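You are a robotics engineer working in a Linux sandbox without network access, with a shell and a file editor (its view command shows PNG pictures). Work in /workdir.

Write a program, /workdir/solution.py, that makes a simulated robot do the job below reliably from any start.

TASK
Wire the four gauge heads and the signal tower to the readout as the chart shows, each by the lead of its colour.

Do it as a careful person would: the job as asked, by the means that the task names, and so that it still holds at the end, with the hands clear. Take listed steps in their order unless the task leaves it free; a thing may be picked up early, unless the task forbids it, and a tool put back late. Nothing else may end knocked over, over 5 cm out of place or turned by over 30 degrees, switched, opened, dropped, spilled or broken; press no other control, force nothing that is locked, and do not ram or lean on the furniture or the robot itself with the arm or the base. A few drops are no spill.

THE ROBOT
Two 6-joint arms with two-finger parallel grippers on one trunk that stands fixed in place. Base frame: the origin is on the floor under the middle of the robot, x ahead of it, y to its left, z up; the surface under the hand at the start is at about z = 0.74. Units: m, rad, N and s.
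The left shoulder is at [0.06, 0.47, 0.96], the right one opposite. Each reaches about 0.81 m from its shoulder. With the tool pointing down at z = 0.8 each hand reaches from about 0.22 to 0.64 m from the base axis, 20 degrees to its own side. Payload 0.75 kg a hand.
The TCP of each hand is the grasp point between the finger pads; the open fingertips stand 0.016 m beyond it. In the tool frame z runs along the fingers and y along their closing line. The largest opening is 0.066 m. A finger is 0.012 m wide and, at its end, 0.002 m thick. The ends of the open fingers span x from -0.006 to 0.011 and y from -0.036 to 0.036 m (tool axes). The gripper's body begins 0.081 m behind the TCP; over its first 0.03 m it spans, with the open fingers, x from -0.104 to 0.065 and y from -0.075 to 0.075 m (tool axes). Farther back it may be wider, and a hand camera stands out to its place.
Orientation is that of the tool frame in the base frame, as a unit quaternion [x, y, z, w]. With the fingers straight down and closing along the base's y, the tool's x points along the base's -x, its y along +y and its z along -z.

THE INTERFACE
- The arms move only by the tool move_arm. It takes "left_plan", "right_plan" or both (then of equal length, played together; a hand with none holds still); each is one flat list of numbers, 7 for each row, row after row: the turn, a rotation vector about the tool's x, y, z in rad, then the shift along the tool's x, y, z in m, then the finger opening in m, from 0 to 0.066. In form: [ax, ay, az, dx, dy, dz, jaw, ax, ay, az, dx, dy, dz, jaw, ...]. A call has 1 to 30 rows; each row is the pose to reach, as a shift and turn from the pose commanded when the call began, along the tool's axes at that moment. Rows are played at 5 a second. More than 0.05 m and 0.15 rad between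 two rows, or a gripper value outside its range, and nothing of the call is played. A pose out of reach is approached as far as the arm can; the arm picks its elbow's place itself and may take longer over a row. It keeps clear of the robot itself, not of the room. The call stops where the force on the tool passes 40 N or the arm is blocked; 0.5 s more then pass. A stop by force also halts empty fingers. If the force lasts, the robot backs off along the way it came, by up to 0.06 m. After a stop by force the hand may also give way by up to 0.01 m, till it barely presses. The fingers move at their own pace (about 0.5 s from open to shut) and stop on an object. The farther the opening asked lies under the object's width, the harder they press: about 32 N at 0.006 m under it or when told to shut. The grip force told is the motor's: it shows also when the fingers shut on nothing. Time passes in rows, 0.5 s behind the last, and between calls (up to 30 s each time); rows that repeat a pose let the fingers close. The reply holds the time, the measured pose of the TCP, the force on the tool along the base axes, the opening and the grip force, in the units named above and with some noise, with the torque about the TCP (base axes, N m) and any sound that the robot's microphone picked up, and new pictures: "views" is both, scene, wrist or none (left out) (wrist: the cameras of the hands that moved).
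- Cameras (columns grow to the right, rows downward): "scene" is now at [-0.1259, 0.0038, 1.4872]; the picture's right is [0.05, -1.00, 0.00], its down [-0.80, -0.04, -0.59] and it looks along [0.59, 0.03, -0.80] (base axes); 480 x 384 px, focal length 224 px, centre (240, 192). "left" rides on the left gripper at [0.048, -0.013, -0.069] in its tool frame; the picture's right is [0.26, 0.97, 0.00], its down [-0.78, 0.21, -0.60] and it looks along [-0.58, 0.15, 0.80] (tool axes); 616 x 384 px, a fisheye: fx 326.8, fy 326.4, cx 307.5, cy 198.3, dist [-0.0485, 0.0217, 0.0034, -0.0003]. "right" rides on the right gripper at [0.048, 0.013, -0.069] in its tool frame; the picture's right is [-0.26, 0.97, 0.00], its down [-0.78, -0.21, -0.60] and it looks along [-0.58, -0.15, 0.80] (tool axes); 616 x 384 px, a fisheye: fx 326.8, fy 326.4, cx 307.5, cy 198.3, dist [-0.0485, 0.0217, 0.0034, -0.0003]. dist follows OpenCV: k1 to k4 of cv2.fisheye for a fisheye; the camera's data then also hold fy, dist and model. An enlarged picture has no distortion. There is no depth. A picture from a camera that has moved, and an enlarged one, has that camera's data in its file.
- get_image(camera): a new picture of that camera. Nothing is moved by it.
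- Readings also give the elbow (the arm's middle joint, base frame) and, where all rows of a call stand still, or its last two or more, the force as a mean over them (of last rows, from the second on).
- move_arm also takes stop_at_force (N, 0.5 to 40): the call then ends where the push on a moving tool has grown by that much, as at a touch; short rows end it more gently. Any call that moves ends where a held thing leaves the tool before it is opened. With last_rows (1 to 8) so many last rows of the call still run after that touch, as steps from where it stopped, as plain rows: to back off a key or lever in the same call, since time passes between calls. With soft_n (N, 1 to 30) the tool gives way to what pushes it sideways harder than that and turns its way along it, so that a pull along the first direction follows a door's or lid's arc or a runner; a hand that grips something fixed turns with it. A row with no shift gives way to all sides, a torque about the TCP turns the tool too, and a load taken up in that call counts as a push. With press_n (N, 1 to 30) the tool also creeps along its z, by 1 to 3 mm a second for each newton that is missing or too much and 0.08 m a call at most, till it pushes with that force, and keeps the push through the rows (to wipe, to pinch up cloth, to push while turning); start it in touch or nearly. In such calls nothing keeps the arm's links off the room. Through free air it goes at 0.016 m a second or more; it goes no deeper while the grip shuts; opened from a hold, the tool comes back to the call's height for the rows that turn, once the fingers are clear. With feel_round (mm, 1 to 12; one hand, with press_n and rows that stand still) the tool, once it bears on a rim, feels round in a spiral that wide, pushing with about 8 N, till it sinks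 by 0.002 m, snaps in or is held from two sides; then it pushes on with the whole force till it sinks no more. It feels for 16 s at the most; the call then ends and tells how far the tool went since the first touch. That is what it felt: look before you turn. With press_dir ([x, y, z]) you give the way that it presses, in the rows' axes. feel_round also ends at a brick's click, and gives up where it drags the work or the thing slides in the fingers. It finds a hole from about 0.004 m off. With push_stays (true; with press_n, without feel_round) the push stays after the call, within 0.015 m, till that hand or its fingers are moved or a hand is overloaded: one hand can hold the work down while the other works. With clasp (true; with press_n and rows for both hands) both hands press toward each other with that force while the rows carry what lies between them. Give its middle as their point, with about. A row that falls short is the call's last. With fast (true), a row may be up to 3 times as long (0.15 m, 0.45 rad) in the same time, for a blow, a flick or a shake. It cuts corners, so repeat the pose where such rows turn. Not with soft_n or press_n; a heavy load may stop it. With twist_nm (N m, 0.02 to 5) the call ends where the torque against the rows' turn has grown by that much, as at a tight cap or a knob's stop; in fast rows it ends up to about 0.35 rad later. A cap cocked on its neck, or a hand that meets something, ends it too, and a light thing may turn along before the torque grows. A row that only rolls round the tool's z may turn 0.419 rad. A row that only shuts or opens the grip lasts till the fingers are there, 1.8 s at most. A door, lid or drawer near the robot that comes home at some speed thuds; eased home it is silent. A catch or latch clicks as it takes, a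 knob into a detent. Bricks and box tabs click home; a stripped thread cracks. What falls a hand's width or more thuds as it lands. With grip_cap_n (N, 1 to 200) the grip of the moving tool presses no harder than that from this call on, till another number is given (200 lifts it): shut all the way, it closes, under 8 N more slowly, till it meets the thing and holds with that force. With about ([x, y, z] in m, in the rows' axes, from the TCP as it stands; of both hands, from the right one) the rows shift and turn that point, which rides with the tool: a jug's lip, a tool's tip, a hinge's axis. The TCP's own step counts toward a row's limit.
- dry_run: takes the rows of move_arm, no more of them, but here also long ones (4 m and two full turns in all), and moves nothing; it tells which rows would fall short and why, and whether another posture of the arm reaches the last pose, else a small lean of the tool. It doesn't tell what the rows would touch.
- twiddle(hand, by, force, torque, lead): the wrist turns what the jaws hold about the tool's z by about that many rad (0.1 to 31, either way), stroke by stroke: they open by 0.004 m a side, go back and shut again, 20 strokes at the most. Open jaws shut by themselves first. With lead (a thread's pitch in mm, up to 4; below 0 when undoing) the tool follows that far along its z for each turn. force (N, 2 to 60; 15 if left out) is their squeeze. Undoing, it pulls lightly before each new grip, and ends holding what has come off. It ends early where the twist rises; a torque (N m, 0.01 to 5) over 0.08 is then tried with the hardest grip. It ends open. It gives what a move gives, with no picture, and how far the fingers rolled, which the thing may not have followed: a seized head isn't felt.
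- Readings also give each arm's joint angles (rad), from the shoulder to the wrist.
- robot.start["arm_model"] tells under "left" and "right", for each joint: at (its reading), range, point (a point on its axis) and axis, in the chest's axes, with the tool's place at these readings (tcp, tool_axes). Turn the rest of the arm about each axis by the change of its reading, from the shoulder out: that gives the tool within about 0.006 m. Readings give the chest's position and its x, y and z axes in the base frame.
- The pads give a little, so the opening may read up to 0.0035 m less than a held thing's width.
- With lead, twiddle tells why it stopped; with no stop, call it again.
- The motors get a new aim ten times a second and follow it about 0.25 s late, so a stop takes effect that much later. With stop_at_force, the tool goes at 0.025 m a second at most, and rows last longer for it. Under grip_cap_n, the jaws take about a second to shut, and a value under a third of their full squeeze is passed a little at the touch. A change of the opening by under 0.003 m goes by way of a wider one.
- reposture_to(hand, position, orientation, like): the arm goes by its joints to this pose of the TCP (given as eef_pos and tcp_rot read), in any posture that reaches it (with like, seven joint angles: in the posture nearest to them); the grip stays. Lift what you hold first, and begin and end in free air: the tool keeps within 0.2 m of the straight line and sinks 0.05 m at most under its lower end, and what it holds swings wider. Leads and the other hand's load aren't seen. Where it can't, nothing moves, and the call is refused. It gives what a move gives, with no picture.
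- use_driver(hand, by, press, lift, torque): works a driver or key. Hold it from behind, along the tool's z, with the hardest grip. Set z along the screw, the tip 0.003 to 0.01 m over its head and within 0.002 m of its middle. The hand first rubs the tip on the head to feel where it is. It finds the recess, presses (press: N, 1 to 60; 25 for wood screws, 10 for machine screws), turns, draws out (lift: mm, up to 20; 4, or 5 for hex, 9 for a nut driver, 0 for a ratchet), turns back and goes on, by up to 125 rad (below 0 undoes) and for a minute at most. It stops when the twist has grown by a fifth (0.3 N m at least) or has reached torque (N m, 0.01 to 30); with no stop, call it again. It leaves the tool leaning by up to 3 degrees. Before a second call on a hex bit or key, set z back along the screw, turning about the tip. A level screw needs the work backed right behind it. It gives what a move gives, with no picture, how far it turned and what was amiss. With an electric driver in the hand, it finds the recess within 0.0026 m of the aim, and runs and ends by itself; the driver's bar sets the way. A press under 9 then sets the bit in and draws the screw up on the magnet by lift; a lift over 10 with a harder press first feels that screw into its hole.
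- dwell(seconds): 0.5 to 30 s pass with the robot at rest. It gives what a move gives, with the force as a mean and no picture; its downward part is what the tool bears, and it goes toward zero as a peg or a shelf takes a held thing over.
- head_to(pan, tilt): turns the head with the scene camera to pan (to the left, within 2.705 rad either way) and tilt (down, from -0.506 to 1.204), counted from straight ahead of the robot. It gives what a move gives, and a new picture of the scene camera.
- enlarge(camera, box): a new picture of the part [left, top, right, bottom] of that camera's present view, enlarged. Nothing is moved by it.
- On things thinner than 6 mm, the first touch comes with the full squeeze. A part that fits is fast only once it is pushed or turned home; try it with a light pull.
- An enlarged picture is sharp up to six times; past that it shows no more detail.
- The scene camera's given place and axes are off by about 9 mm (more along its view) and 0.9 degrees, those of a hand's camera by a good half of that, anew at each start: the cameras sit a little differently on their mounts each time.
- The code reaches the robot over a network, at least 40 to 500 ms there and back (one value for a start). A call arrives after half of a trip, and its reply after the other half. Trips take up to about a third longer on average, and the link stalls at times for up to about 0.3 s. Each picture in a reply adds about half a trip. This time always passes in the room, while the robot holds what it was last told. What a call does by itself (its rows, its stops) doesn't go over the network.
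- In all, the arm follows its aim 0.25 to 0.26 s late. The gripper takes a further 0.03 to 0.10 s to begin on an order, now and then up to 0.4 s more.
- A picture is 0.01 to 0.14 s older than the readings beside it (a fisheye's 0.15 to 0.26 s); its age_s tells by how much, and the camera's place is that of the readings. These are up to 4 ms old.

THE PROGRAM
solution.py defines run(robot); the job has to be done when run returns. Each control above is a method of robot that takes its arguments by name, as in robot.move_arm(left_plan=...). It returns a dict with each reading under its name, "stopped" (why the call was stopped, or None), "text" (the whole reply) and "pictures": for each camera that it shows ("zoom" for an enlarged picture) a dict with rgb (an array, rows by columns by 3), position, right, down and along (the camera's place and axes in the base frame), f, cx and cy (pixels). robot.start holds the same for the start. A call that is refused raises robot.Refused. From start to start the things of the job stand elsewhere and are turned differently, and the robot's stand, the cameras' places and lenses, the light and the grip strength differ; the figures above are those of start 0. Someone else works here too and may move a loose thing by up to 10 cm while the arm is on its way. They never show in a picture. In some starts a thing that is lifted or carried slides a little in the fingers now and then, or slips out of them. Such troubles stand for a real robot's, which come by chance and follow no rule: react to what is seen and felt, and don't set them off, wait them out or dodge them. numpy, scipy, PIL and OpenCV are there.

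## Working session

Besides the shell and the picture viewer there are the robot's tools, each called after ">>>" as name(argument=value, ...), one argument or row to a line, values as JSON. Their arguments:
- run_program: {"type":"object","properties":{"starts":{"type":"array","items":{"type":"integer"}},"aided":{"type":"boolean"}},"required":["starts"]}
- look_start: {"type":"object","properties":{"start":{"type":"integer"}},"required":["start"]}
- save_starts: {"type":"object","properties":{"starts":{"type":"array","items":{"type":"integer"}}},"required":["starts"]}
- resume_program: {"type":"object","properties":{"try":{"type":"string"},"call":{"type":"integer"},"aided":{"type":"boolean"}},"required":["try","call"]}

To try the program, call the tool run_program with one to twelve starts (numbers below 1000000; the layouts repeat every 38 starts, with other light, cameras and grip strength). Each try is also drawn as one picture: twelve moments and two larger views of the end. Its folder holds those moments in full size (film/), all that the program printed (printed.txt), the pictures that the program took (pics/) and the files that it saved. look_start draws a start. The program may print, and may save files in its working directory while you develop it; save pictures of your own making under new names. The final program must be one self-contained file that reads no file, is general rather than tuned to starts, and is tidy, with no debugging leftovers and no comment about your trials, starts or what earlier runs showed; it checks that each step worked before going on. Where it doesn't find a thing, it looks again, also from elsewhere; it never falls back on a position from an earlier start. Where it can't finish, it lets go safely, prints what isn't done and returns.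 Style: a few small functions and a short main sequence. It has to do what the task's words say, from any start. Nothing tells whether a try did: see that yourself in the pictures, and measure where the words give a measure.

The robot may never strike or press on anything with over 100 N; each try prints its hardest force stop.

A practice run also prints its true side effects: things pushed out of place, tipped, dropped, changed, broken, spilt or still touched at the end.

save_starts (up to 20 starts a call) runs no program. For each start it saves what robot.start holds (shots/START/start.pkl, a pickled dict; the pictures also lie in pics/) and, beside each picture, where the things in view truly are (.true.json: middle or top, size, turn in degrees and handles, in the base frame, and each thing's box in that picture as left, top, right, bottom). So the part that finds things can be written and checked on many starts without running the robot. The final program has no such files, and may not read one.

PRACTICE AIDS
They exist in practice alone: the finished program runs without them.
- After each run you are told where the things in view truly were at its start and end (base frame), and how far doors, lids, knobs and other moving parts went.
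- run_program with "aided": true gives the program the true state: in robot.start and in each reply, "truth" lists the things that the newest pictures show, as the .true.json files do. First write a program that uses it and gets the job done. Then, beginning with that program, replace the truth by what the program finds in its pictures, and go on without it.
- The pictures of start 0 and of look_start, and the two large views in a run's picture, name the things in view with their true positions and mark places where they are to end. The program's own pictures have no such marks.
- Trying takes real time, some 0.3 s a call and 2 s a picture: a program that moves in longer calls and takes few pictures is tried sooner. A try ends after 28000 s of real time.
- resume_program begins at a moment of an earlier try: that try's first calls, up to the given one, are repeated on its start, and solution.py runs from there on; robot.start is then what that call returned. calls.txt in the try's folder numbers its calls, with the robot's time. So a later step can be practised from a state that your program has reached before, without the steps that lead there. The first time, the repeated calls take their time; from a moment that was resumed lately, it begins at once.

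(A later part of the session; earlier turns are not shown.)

View /workdir/tmp/m.png

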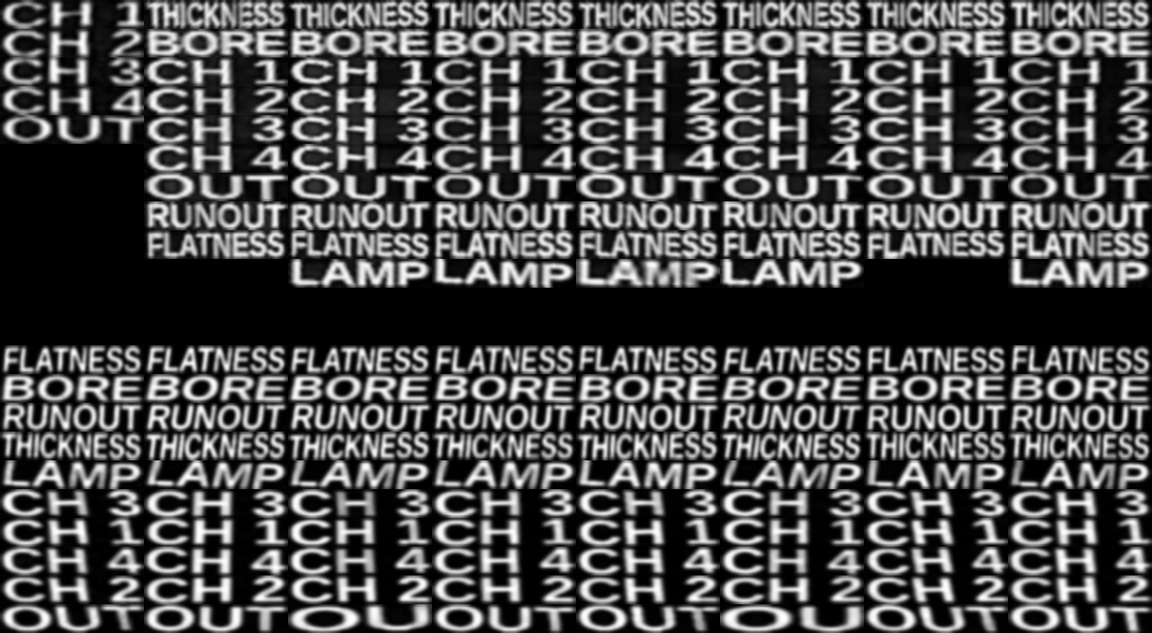

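```bash
cd /workdir && ls && cat src/a_geometry.py && cat src/b_vision.py
```

```text
an1.py
an2.py
an3.py
an4.py
an5.py
an6.py
dev.py
exp_arm.py
exp_arm2.py
exp_base.py
exp_kin.py
mont.py
ms.py
pics
runs
shots
solution.py
src
start0
t1.py
tmp
"""Wires the gauge heads and the signal tower to the readout as the chart shows.

Poses are 4x4 matrices in the base frame. A socket's frame lies in its mouth, x pointing
inward. A plug's frame lies in its front face, x along the pin, so the two coincide once the
plug is home. A hand's frame lies between the fingertips, x away from its camera, z up the fingers.
"""
import itertools
from dataclasses import dataclass

import cv2
import numpy as np
from scipy.optimize import least_squares, linear_sum_assignment
from scipy.spatial.transform import Rotation

TABLE_Z = 0.74
SOCKET_Z = TABLE_Z + 0.03
PLATFORM_EDGE, PLATFORM_Z = 0.18, 0.835
PIN, BODY, BOOT, CABLE = 0.013, 0.028, 0.010, 0.42
PLUG_RADIUS, CABLE_RADIUS = 0.0074, 0.002
PORT_RING = ((0.009, -1),)                 # (radius, +1 if lighter inside) on the readout
HEAD_RING = ((0.009, 1), (0.0068, -1))     # the same on a gauge head or the tower
HUES = {"red": 0, "yellow": 48, "green": 135, "blue": 218}
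COLOURS = (*HUES, "black")


class Setback(Exception):
    """A step did not work; the job goes on from a fresh look."""


# ---------------------------------------------------------------- geometry

def frame(turn=(0, 0, 0), place=(0, 0, 0)):
    result = np.eye(4)
    result[:3, :3] = cv2.Rodrigues(np.asarray(turn, float))[0]
    result[:3, 3] = place
    return result


def pose(x=0.0, y=0.0, z=0.0, yaw=0.0, roll=0.0, tilt=0.0):
    """Angles in degrees; a positive tilt raises the x axis."""
    turn = Rotation.from_euler("ZXY", [yaw, roll, -tilt], degrees=True)
    return frame(turn.as_rotvec(), (x, y, z))


def turn_of(matrix):
    return Rotation.from_matrix(matrix[:3, :3]).as_rotvec()


def yaw_of(matrix):
    return np.degrees(np.arctan2(matrix[1, 0], matrix[0, 0]))


def apply(matrix, points):
    return np.asarray(points) @ matrix[:3, :3].T + matrix[:3, 3]


def distance(a, b):
    return np.linalg.norm(a[:3, 3] - b[:3, 3])


def unit(vectors):
    return vectors / (np.linalg.norm(vectors, axis=-1, keepdims=True) + 1e-12)


def lattice(xs, ys, zs=(0.0,)):
    return np.array(list(itertools.product(xs, ys, zs)), float)


def circles(*sections):
    """Points on circles about the x axis, each given as (x, radius)."""
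    angles = np.linspace(0, 2 * np.pi, 72, endpoint=False)
    return np.vstack([np.stack([np.full(72, x), r * np.cos(angles), r * np.sin(angles)], 1)
                      for x, r in sections])


inverse = np.linalg.inv


# ---------------------------------------------------------------- pictures

def given_pose(picture):
    result = frame(place=picture["position"])
    axes = np.array([picture["right"], picture["down"], picture["along"]]).T
    result[:3, :3] = Rotation.from_matrix(axes).as_matrix()
    return result


class View:
    """A picture with its lens and the pose of its camera."""

    def __init__(self, picture, camera):
        self.rgb = np.asarray(picture["rgb"], np.float32)
        self.camera = camera
        self.focal = np.array([picture["f"], picture.get("fy", picture["f"])])
        self.centre = np.array([picture["cx"], picture["cy"]]) - 0.5
        self.fisheye = picture["dist"] if picture.get("model") == "fisheye" else None

    def stretch(self, angle):
        return np.polyval([*self.fisheye[::-1], 1], angle ** 2)

    def project(self, points):
        local = apply(inverse(self.camera), points)
        across, depth = local[..., :2], local[..., 2:]
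        if self.fisheye is None:
            return self.centre + self.focal * across / np.maximum(depth, 1e-3)
        angle = np.arctan2(np.linalg.norm(across, axis=-1, keepdims=True), depth)
        return self.centre + self.focal * unit(across) * angle * self.stretch(angle)

    def rays(self, pixels):
        """Unit directions in the camera's frame."""
        flat = (np.asarray(pixels) - self.centre) / self.focal
        radius = np.linalg.norm(flat, axis=-1, keepdims=True)
        angle = np.arctan(radius)
        if self.fisheye is not None:
            for _ in range(8):
                angle = radius / self.stretch(angle)
        return np.concatenate([unit(flat) * np.sin(angle), np.cos(angle)], -1)

    def on_level(self, pixel, z):
        ray = self.camera[:3, :3] @ self.rays(pixel)
        return self.camera[:3, 3] + ray * (z - self.camera[2, 3]) / min(ray[2], -1e-3)

    def plane(self, corner, right, down, size):
        """The picture as it lies on a plane; right and down are the steps of one pixel."""
        columns, rows = np.meshgrid(np.arange(size[0]), np.arange(size[1]))
        points = corner + columns[..., None] * np.array(right) + rows[..., None] * np.array(down)
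        fill = tuple(map(float, np.median(self.rgb[::8, ::8], (0, 1))))
        return cv2.remap(self.rgb, self.project(points).astype(np.float32), None,
                         cv2.INTER_LINEAR, borderValue=fill)


def sample(image, pixels):
    return cv2.remap(image, pixels.astype(np.float32), None, cv2.INTER_LINEAR,
                     borderMode=cv2.BORDER_REPLICATE)


def blur(image, sigma):
    return cv2.GaussianBlur(image.astype(np.float32), (0, 0), sigma)


def morph(mask, operation, size):
    kernel = cv2.getStructuringElement(cv2.MORPH_ELLIPSE, (size, size))
    return cv2.morphologyEx(mask.astype(np.uint8), operation, kernel) > 0


def blobs(mask):
    """The label image, and (label, left, top, width, height, area) of each connected part."""
    count, labels, stats, _ = cv2.connectedComponentsWithStats(mask.astype(np.uint8))
    return labels, [(k, *stats[k]) for k in range(1, count)]


def likeness(rgb, colour):
    """From 0 to 1: how much each pixel looks like a lead of that colour."""
    hue, _, value = cv2.split(cv2.cvtColor(rgb, cv2.COLOR_RGB2HSV))
    strength = (value - rgb.min(2)) / (value + 6)
    if colour == "black":
        dark = np.clip(1.5 - 2.2 * value / np.percentile(value[::4, ::4], 80), 0, 1)
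        return (dark * np.clip(3 - 6 * strength, 0, 1)).astype(np.float32)
    off = np.abs((hue - HUES[colour] + 180) % 360 - 180)
    floor = 0.45 if colour == "yellow" else 0.33
    return np.clip((strength - floor) / 0.28, 0, 1) * np.clip((32 - off) / 10, 0, 1)


# ---------------------------------------------------------------- fitting shapes to edges

def outline(view, at, corners, count=72):
    """Points round the silhouette of a convex shape, and their outward normals in the picture."""
    pixels = view.project(apply(at, corners))
    ring = cv2.convexHull(pixels.astype(np.float32), returnPoints=False).ravel()
    ring = np.append(ring, ring[0])
    walked = np.r_[0, np.cumsum(np.linalg.norm(np.diff(pixels[ring], axis=0), axis=1))]
    stops = np.linspace(0, walked[-1], count, endpoint=False)
    points = np.stack([np.interp(stops, walked, corners[ring, k]) for k in range(3)], 1)
    pixels = view.project(apply(at, points))
    normals = unit((np.roll(pixels, -1, 0) - np.roll(pixels, 1, 0))[:, ::-1] * (1, -1))
    return points, normals * np.sign(np.sum(normals * (pixels - pixels.mean(0))))


def search_shape(view, parts, guess, spread, scale):
    """The change of pose, in units of spread, that gives the most contrast across the outlines."""
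    rng = np.random.default_rng(0)
    edges = [(*outline(view, guess, corners, 36), blur(field, max(0.6, 0.0005 * scale)))
             for corners, field in parts]
    best = np.zeros((1, 6))
    for width, count in ((1.2, 4000), (0.35, 1500), (0.12, 1000)):
        tries = best[np.arange(count) % len(best)] + rng.normal(0, width, (count, 6))
        tries[:len(best)] = best
        tries *= spread > 0
        turns = Rotation.from_rotvec(tries[:, :3] * spread[:3]).as_matrix()
        score = -0.003 * np.sum(tries ** 2, 1)
        for points, normals, field in edges:
            moved = points @ turns.transpose(0, 2, 1) + (tries[:, 3:] * spread[3:])[:, None]
            pixels, step = view.project(apply(guess, moved)), normals * max(1.2, 0.001 * scale)
            contrast = sample(field, pixels - step) - sample(field, pixels + step)
            score += np.clip(contrast, -0.1, 0.6).mean(1) / len(edges)
        best = tries[np.argsort(-score)[:20]]
    return best[0]


def nearest_edges(field, pixels, normals, reach):
    """How far along each normal the field falls most steeply, and by how much it falls there."""
    steps = np.linspace(-reach, reach, 41)
    line = pixels[:, None] + normals[:, None] * steps[:, None]
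    fall = sample(field, line - normals[:, None]) - sample(field, line + normals[:, None])
    peak = np.argmax(np.sqrt(np.maximum(fall, 0)) * (1 - 0.3 * (steps / reach) ** 2), 1)
    for _ in range(4):
        near = np.clip(peak[:, None] + (-1, 0, 1), 0, 40)
        peak = np.clip(peak + np.argmax(np.take_along_axis(fall, near, 1), 1) - 1, 0, 40)
    return steps[peak], fall[np.arange(len(peak)), peak] * (peak % 40 > 0)


def fit_shape(view, parts, guess, spread):
    """Fits convex parts, each (corners, field that is high inside it), near a guessed pose.

    spread holds the doubt about the guess: three turns and three shifts in its own axes.
    Returns the pose and the share of the outline that lies on an edge.
    """
    spread = np.array(spread, float)
    scale = view.focal[0] / distance(view.camera, guess)
    tolerance = max(0.5, 0.00022 * scale)

    def placed(change):
        return guess @ frame(*np.split(change * spread, 2))

    change = search_shape(view, parts, guess, spread, scale)
    fields = [blur(field, max(0.5, 0.00008 * scale)) for _, field in parts]
    for reach in (0.0014, 0.001, 0.001, 0.0007, 0.0007, 0.0006, 0.0006):
        normal, pull, found = np.eye(6), -change, []
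        for (corners, _), field in zip(parts, fields):
            points, normals = outline(view, placed(change), corners)
            pixels = view.project(apply(placed(change), points))
            miss, fall = nearest_edges(field, pixels, normals, max(2.0, reach * scale))
            nudged = [view.project(apply(placed(change + d), points)) for d in np.eye(6) * 1e-3]
            slopes = np.sum((np.array(nudged) - pixels) * normals, 2) * 1e3
            weight = np.clip(fall / 0.08 - 0.4, 0, 1) / (1 + (miss / tolerance) ** 2)
            weighted = slopes * weight / tolerance ** 2
            normal, pull = normal + weighted @ slopes.T, pull + weighted @ miss
            found.append((fall > 0.05) & (np.abs(miss) < 1.6 * tolerance))
        change = change + np.linalg.solve(normal, pull)
    return placed(change), np.mean(found)


def fit_ring(view, ring, guess, spread):
    grey = view.rgb.mean(2)
    around = sample(grey, view.project(apply(guess, circles((0, 0.004), (0, 0.008), (0, 0.012))))[None])
    grey = grey / (np.percentile(around, 95) + 5)
    return fit_shape(view, [(circles((0, r)), sign * grey) for r, sign in ring], guess, spread)


def fit_plug(view, colour, guess, spread):
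    bevel = 0.0007
    body = circles((0, PLUG_RADIUS - bevel), (-bevel, PLUG_RADIUS),
                   (bevel - BODY, PLUG_RADIUS), (-BODY, PLUG_RADIUS - bevel))
    boot = circles((-BODY, 0.0051), (-BODY - BOOT, 0.0032))
    dark = -0.6 * np.log(view.rgb.max(2) + 12)
    field = dark if colour == "black" else likeness(view.rgb, colour)
    return fit_shape(view, [(body, field), (boot, dark)], guess, spread)


# ---------------------------------------------------------------- sockets, labels and the chart

@dataclass(eq=False)
class Socket:
    at: np.ndarray
    ring: tuple
    word: np.ndarray
    colour: str = ""
    done: bool = False


def ring_marks(view):
    """(kind of ring, middle pixel, long diameter) of all that is shaped like a socket's ring."""
    grey = blur(view.rgb.mean(2), 0.5)
    ground = cv2.medianBlur(np.clip(grey, 0, 255).astype(np.uint8), 61) + 2.0
    ratio = cv2.resize(grey / ground, None, fx=2, fy=2, interpolation=cv2.INTER_CUBIC)
    masks = [(HEAD_RING, ratio > level) for level in (1.5, 1.25, 1.8, 1.05, 0.85)]
    masks += [(PORT_RING, ratio < level) for level in (0.7, 0.55, 0.85)]
    marks = []
    for ring, mask in masks:
        contours, links = cv2.findContours(mask.astype(np.uint8), cv2.RETR_CCOMP, cv2.CHAIN_APPROX_NONE)
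        for k, contour in enumerate(contours):
            if links[0, k, 3] >= 0 or not 45 < len(contour) < 400:
                continue
            middle, (short, long), angle = cv2.fitEllipse(contour)
            local = (contour[:, 0] - middle) @ frame((0, 0, np.radians(angle)))[:2, :2]
            if not short > 0.3 * long or np.std(np.linalg.norm(2 * local / (short, long), axis=1)) > 0.05:
                continue
            pixel = np.array(middle) / 2 - 0.25
            if all(np.linalg.norm(pixel - other[1]) > 5 for other in marks):
                marks.append((ring, pixel, long / 2))
    return marks


def word_image(ink, shortest):
    """The letters in a patch of ink, levelled and scaled to one size; None if there are none."""
    ink = np.clip(ink / (np.percentile(ink, 99) + 1e-6), 0, 1).astype(np.float32)
    labels, parts = blobs(ink > 0.5)
    letters = np.isin(labels, [k for k, x, y, w, h, area in parts
                               if h >= shortest and area > 0.2 * w * h and min(x, y) > 0
                               and x + w < ink.shape[1] and y + h < ink.shape[0]])
    rows, columns = np.nonzero(letters)
    if len(rows) < 3 * shortest ** 2:
        return None
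    slope = min(np.linspace(-0.3, 0.3, 61),
                key=lambda s: np.ptp(np.percentile(rows - s * columns, (3, 97))))
    top, bottom = np.percentile(rows - slope * columns, (2, 98))
    left, right = np.percentile(columns, (0.3, 99.7))
    x, y = np.meshgrid(left + (right - left) * np.linspace(-0.03, 1.03, 120),
                       top + (bottom - top) * np.linspace(-0.1, 1.1, 24))
    return blur(sample(ink, np.dstack([x, y + slope * x])), 1.0)


def word_match(a, b):
    scores = []
    for slant in np.linspace(-0.4, 0.4, 9):
        shear = np.array([[1, slant, 3 - 12 * slant], [0, 1, 1]])
        scores.append(cv2.matchTemplate(cv2.warpAffine(a, shear, (126, 26)), b, cv2.TM_CCOEFF_NORMED).max())
    return max(scores)


def read_label(view, at, ring):
    half, step = (0.025 if ring is PORT_RING else 0.05), 0.0004
    grey = view.plane(apply(at, (0, half, 0.036)), -step * at[:3, 1], (0, 0, -step),
                      (int(2 * half / step), 72)).mean(2)
    operation = cv2.MORPH_BLACKHAT if ring is PORT_RING else cv2.MORPH_TOPHAT
    return word_image(cv2.morphologyEx(grey, operation, np.ones((17, 17), np.uint8)), 10)


def find_sockets(view):
    sockets = []
    for ring, pixel, diameter in ring_marks(view):
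        place = view.on_level(pixel, SOCKET_Z)
        size = diameter / view.focal[0] * np.linalg.norm(place - view.camera[:3, 3])
        if not (0.014 < size < 0.025 and 0.3 < place[0] < 0.9 and abs(place[1]) < 0.75):
            continue
        at, found = max((fit_ring(view, ring, pose(*place, yaw), (0, 0, 0.25, 0.001, 0.001, 0))
                         for yaw in (-20, 20)), key=lambda fit: fit[1])
        word = read_label(view, at, ring) if found > 0.75 and abs(yaw_of(at)) < 65 else None
        if word is not None:
            sockets.append(Socket(at, ring, word))
    return sockets


def chart_word(grey, end, length, span):
    """The word beside one end of a drawn lead; span is how far it may reach, in lead lengths."""
    x, y = np.meshgrid(np.arange(*sorted((0, span)), 0.004), np.arange(-0.16, 0.12, 0.004))
    patch = blur(sample(grey, end + x[..., None] * length + y[..., None] * (0, length[0])), 1.2)
    ink = cv2.morphologyEx(patch, cv2.MORPH_BLACKHAT, np.ones((21, 21), np.uint8))
    for line in ((1, 41), (35, 1)):
        ink -= cv2.morphologyEx(ink, cv2.MORPH_OPEN, np.ones(line, np.uint8))
    return word_image(cv2.morphologyEx(ink, cv2.MORPH_OPEN, np.ones((3, 3), np.uint8)), 12)


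def read_chart(view, readout):
    """For each colour whose row shows: the words at the two ends of its drawn lead."""
    step = 0.0008
    rgb = view.plane(apply(readout, (0.2, 0.4, 0.36)), -step * readout[:3, 1], (0, 0, -step), (1000, 500))
    grey, rows = rgb.mean(2), {}
    for colour in COLOURS:
        mask = morph(likeness(rgb, colour) > 0.5, cv2.MORPH_OPEN, 3)
        labels, parts = blobs(mask)
        for k, _, _, width, height, area in parts:
            if not (100 < width < 280 and height < 0.45 * width and area < 0.08 * width ** 2):
                continue
            knobs, ends = blobs(morph(labels == k, cv2.MORPH_OPEN, 11))
            ends = sorted(tuple(np.argwhere(knobs == end[0]).mean(0)[::-1]) for end in ends)
            if len(ends) != 2 or ends[1][0] - ends[0][0] < 0.7 * width:
                continue
            middle, length = np.mean(ends, 0), 1.15 * np.subtract(ends[1], ends[0])
            words = (chart_word(grey, middle - length / 2, length, -0.85),
                     chart_word(grey, middle + length / 2, length, 0.47))
            if all(word is not None for word in words):
                rows[colour] = words
    return rows


# ---------------------------------------------------------------- leads on the bench

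class TopView:
    """Where each colour of lead shows on the bench, from above, at a pixel a millimetre."""

    CORNER = np.array([0.1, -0.7, TABLE_Z + PLUG_RADIUS])

    def __init__(self, view, boxes):
        rgb = view.plane(self.CORNER, (0.001, 0, 0), (0, 0.001, 0), (700, 1400))
        hidden = np.zeros(rgb.shape[:2], np.uint8)
        eye = view.camera[:3, 3]
        for at, low, high in boxes:
            rays = apply(at, lattice(*zip(low, high))) - eye
            shadow = eye + rays * (self.CORNER[2] - eye[2]) / np.minimum(rays[:, 2:], -0.01)
            cv2.fillConvexPoly(hidden, cv2.convexHull(self.pixels(shadow).astype(np.int32)), 1)
        self.maps = {colour: likeness(rgb, colour) for colour in COLOURS}
        self.maps["black"] *= ~morph(self.maps["black"] > 0.5, cv2.MORPH_OPEN, 37) & (hidden == 0)
        self.clutter = np.max(list(self.maps.values()), 0)

    def pixels(self, points):
        return (points[..., :2] - self.CORNER[:2]) * 1000

    def mean(self, image, at, points):
        return float(sample(image, self.pixels(apply(at, points))[None]).mean())

    def plug_scores(self, colour, middles, yaw):
        own, turn = self.maps[colour], pose(yaw=yaw)[:2, :2]
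        pattern = ((own, 1.0, range(-12, 13, 4), (-6, -3, 3, 6)),
                   (own, -0.5, range(-12, 13, 6), (-11, 11)),
                   (own, -0.3, (-21, -18, 18, 21), (-8, 8)),
                   (own, -0.3, (19, 22, 25), (-1, 1)),
                   (self.maps["black"], 0.3, (-22, -20, -18), (-2, 0, 2)),
                   (own, 0.2, (-34, -31, -28), (0,)))
        return sum(weight * sample(image, middles[:, None] + lattice(xs, ys)[:, :2] @ turn.T).mean(1)
                   for image, weight, xs, ys in pattern)

    def plugs(self, colour):
        """Poses of the plugs of one colour, the clearest first."""
        thick = morph(morph(self.maps[colour] > 0.4, cv2.MORPH_CLOSE, 7), cv2.MORPH_OPEN, 7)
        middles = np.argwhere(morph(thick, cv2.MORPH_DILATE, 5))[:30000, ::-1]
        if not len(middles):
            return []
        yaws = np.arange(-180, 180, 5)
        scores = np.array([self.plug_scores(colour, middles, yaw) for yaw in yaws])
        found = []
        while scores.max() > 0.8:
            turn, k = np.unravel_index(scores.argmax(), scores.shape)
            found.append(pose(*(self.CORNER + (*middles[k] / 1000, 0)), yaws[turn]) @ pose(BODY / 2))
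            scores[:, np.linalg.norm(middles - middles[k], axis=1) < 14] = 0
        return found
```

```bash
cd /workdir && cat dev.py t1.py exp_kin.py exp_arm.py exp_arm2.py exp_base.py
```

```text
import glob, pickle, time, sys
exec(''.join(open(f).read() for f in sorted(glob.glob('/workdir/src/*.py'))))
from mont import mont
np.set_printoptions(precision=3,suppress=True,linewidth=170)
def u8(a): return np.clip(a,0,255).astype('u1')
def g3(a): return np.dstack([u8(a*255)]*3)
from dev import *
ims=[]
for r in sorted(glob.glob('runs/011_*')):
    L=pickle.load(open(r+'/log.pkl','rb')); s=[o for k,h,t,o in L if k=='survey'][0]; v=View(s,given_pose(s)); t=time.time()
    S=sorted(find_sockets(v),key=lambda s:-s.at[1,3]); t=time.time()-t
    print(r[-7:],'%.1fs'%t,' '.join('%s(%.2f,%.2f,%d)'%('PH'[s.ring is HEAD_RING],*s.at[:2,3],yaw_of(s.at)) for s in S))
    P=[s for s in S if s.ring is PORT_RING]; H=[s for s in S if s.ring is HEAD_RING]
    rows=read_chart(v,P[len(P)//2].at)
    for k,G in enumerate((H,P)):
        if not rows: continue
        M=np.array([[word_match(w[k],s.word) for s in G] for w in rows.values()]); a,b=linear_sum_assignment(-M)
        print('    ',' '.join('%s>%d %.2f/%.2f'%(list(rows)[i],j,M[i,j],np.delete(M[i],j).max()) for i,j in zip(a,b)))
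    col=[s.word for s in S]+[np.zeros((24,120))]*(12-len(S))+[w[k] for k in (0,1) for w in rows.values()]
    ims.append(g3(np.vstack(col)))
mont(ims,'tmp/m.png',8,1.2)

import cv2
def rot(v): return cv2.Rodrigues(np.asarray(v, float))[0]
def rotvec(m): return R.from_matrix(m).as_rotvec()
def frame(r=np.eye(3), p=(0, 0, 0)):
    t = np.eye(4); t[:3, :3] = r; t[:3, 3] = p
    return t
class Kin:
    def __init__(s, m, chest):
        k = [0, 1, 3, 4, 5, 6]
        s.axis = np.array(m['axis'])[k]; s.axis /= np.linalg.norm(s.axis, axis=1, keepdims=True)
        s.point = np.array(m['point'])[k] + chest; s.at = np.array(m['at'])[k]
        s.home = frame(R.from_matrix(np.array(m['tool_axes']).T).as_matrix(), np.array(m['tcp']) + chest)
    def fk(s, q, jac=False):
        T = np.eye(4); ax = []; pt = []
        for a, p, d in zip(s.axis, s.point, q - s.at):
            ax.append(T[:3, :3] @ a); pt.append(T[:3, :3] @ p + T[:3, 3]); r = rot(a * d); T = T @ frame(r, p - r @ p)
        T = T @ s.home
        return (T, np.vstack([np.array(ax).T, np.cross(ax, T[:3, 3] - pt).T])) if jac else T
    def ik(s, G, q):
        for _ in range(30):
            T, J = s.fk(q, True); e = np.r_[rotvec(G[:3, :3] @ T[:3, :3].T), G[:3, 3] - T[:3, 3]]
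            if abs(e).max() < 1e-6: break
            d = np.linalg.solve(J.T @ J + 1e-5 * np.eye(6), J.T @ e); q = q + d * min(1, 0.4 / abs(d).max())
        return q
def joints(o, h): return np.delete(o[h + '_joint angles'], 2)
def read(o, h): return frame(R.from_quat(o[h + '_tcp_rot']).as_matrix(), o[h + '_eef_pos'])

BAND = np.array([3.5, 12, 7, 2, 4, 2]) * 1e-3
class A:
    def __init__(s, b, h, dq, base):
        s.b = b; s.h = h; s.K = Kin(b.r.start['arm_model'][h], b.r.start['chest position'])
        s.dq = np.radians(dq); s.base = frame(p=np.array(base) / 1000); s.cmd = read(b.o, h); s.jaw = 0.066; s.way = np.zeros(6)
    def q(s): return s.K.ik(read(s.b.o, s.h), joints(s.b.o, s.h))
    def pose(s): return s.base @ s.K.fk(s.q() + s.dq) @ frame(p=(0, 0, 0.016))
    def solve(s, G): return s.K.ik(np.linalg.inv(s.base) @ G @ frame(p=(0, 0, -0.016)), s.q()) - s.dq
    def send(s, G, step=0.035, hold=1, tag='', **kw):
        D = np.linalg.inv(s.cmd) @ G; a = rotvec(D[:3, :3]); d = D[:3, 3]
        n = int(max(np.linalg.norm(d) / step, np.linalg.norm(a) / 0.13)) + 1
        rows = [float(v) for i in list(range(1, n + 1)) + [n] * hold for v in (*(a * i / n), *(d * i / n), s.jaw)]
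        o = s.b.o = s.b.r.move_arm(**{s.h + '_plan': rows}, **kw); s.cmd = G
        extra = [l for l in o['text'].split('\n') if not l.startswith(('left', 'right', 'chest', 'head', 'time'))]
        s.b.p(tag, (s.pose()[:3, 3] * 1000).round(1), 'lag', ((s.K.ik(s.cmd, s.q()) - s.q()) * 1000).round(0), o[s.h + '_force'], o[s.h + '_opening'], o[s.h + '_gripper_force'], extra)
    def go(s, G, n=0, **kw):
        q = s.solve(G); way = np.clip((q - s.q()) / 0.002, -1, 1)
        s.b.p('goal', (G[:3, 3] * 1000).round(1))
        s.send(s.K.fk(q + BAND * way * 0.8), **kw)
        for i in range(n):
            if np.linalg.norm((s.pose() - G)[:3, 3]) < 0.0007: break
            e = q - s.q(); lag = s.K.ik(s.cmd, q) - s.q(); new = np.where(abs(e) > 0.001, np.sign(e), 0)
            lag = np.where(new * lag < 0.6 * BAND * abs(new), 0.6 * BAND * new, lag)
            s.send(s.K.fk(q + lag), tag=' trim')
def P(p, yaw, tilt, roll=0): return frame(tool(yaw, tilt, roll).as_matrix(), p)

STIFF = np.array([80, 80, 100, 20, 30, 20.])
class A2(A):
    def __init__(s, *a):
        super().__init__(*a); s.hi = BAND.copy(); s.lo = -BAND.copy(); s.rec = []
    def send(s, G, **kw):
        q0 = s.q(); super().send(G, **kw); s.rec.append((kw.get('tag'), q0, s.q(), s.K.ik(s.cmd, s.q()), s.b.o))
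    def step(s, G, push=None, learn=True, **kw):
        q0 = s.q(); q = s.solve(G); e = q - q0; way = np.clip(e / 0.0015, -1, 1)
        lag = (s.hi + s.lo) / 2 + way * (s.hi - s.lo) / 2
        ff = 0
        if push is not None:
            ff = s.K.fk(q, True)[1].T @ np.r_[np.cross(G[:3, 2] * 0.012, push), push] / STIFF
        s.send(s.K.fk(q + lag + ff), **kw)
        if learn and push is None:
            miss = q - s.q(); g = np.array([.5, .8, .6, .3, .3, .3])
            up = way > 0.5; dn = way < -0.5
            s.hi += g * miss * np.where(up, 1, 0.3); s.lo += g * miss * np.where(dn, 1, 0.3)
            s.hi = np.maximum(s.hi, s.lo)
        err = (s.pose() - G)[:3, 3]; s.b.p('      err', (err * 1000).round(1))
        return np.linalg.norm(err)
    def go(s, G, n=0, **kw):
        e = s.step(G, **kw)
        for i in range(n):
            if e < 0.0008: break
            e = s.step(G, tag=' trim')
import numpy as np, pickle
from scipy.spatial.transform import Rotation as R

def tool(yaw, tilt, roll=0):
    return R.from_euler('ZXY', [yaw, roll, -tilt], degrees=True) * R.from_quat([0, 1, 0, 0])

class B:
    def __init__(s, robot):
        s.r = robot; s.o = robot.start; s.log = []; s.txt = open('out.txt', 'w')
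    def p(s, *a):
        print(*a, file=s.txt, flush=True)
    def pose(s, h):
        return np.array(s.o[h + '_eef_pos']), R.from_quat(s.o[h + '_tcp_rot'])
    def go(s, h, p, r, jaw=0.066, step=0.04, hold=0, tag='', **kw):
        p0, r0 = s.pose(h)
        d = r0.inv().apply(np.array(p) - p0); a = (r0.inv() * r).as_rotvec()
        n = int(max(np.linalg.norm(d) / step, np.linalg.norm(a) / 0.13)) + 1
        rows = [float(v) for i in list(range(1, n + 1)) + [n] * hold for v in (*(a * i / n), *(d * i / n), jaw)]
        s.o = s.r.move_arm(**{h + '_plan': rows}, **kw)
        p1, r1 = s.pose(h)
        s.log.append(('go', h, tag, s.o))
        s.p(h, tag, 'at', p1, 'err mm', np.round((p1 - p) * 1000, 1), 'deg', np.round(np.degrees((r1 * r.inv()).as_rotvec()), 1), s.o['stopped'], s.o[h + '_force'], s.o[h + '_opening'])
    def zoom(s, cam, box, tag=''):
        o = s.r.enlarge(camera=cam, box=[float(b) for b in box]); s.log.append(('zoom', cam, tag, {**s.o, **o, 'box': box}))
        return o
    def save(s):
        pickle.dump(s.log, open('log.pkl', 'wb'))

def proj(c, p):
    d = np.array(p) - c['position']
    return np.array([c['cx'] + c['f'] * (d @ c['right']) / (d @ c['along']), c['cy'] + c['f'] * (d @ c['down']) / (d @ c['along'])])
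```

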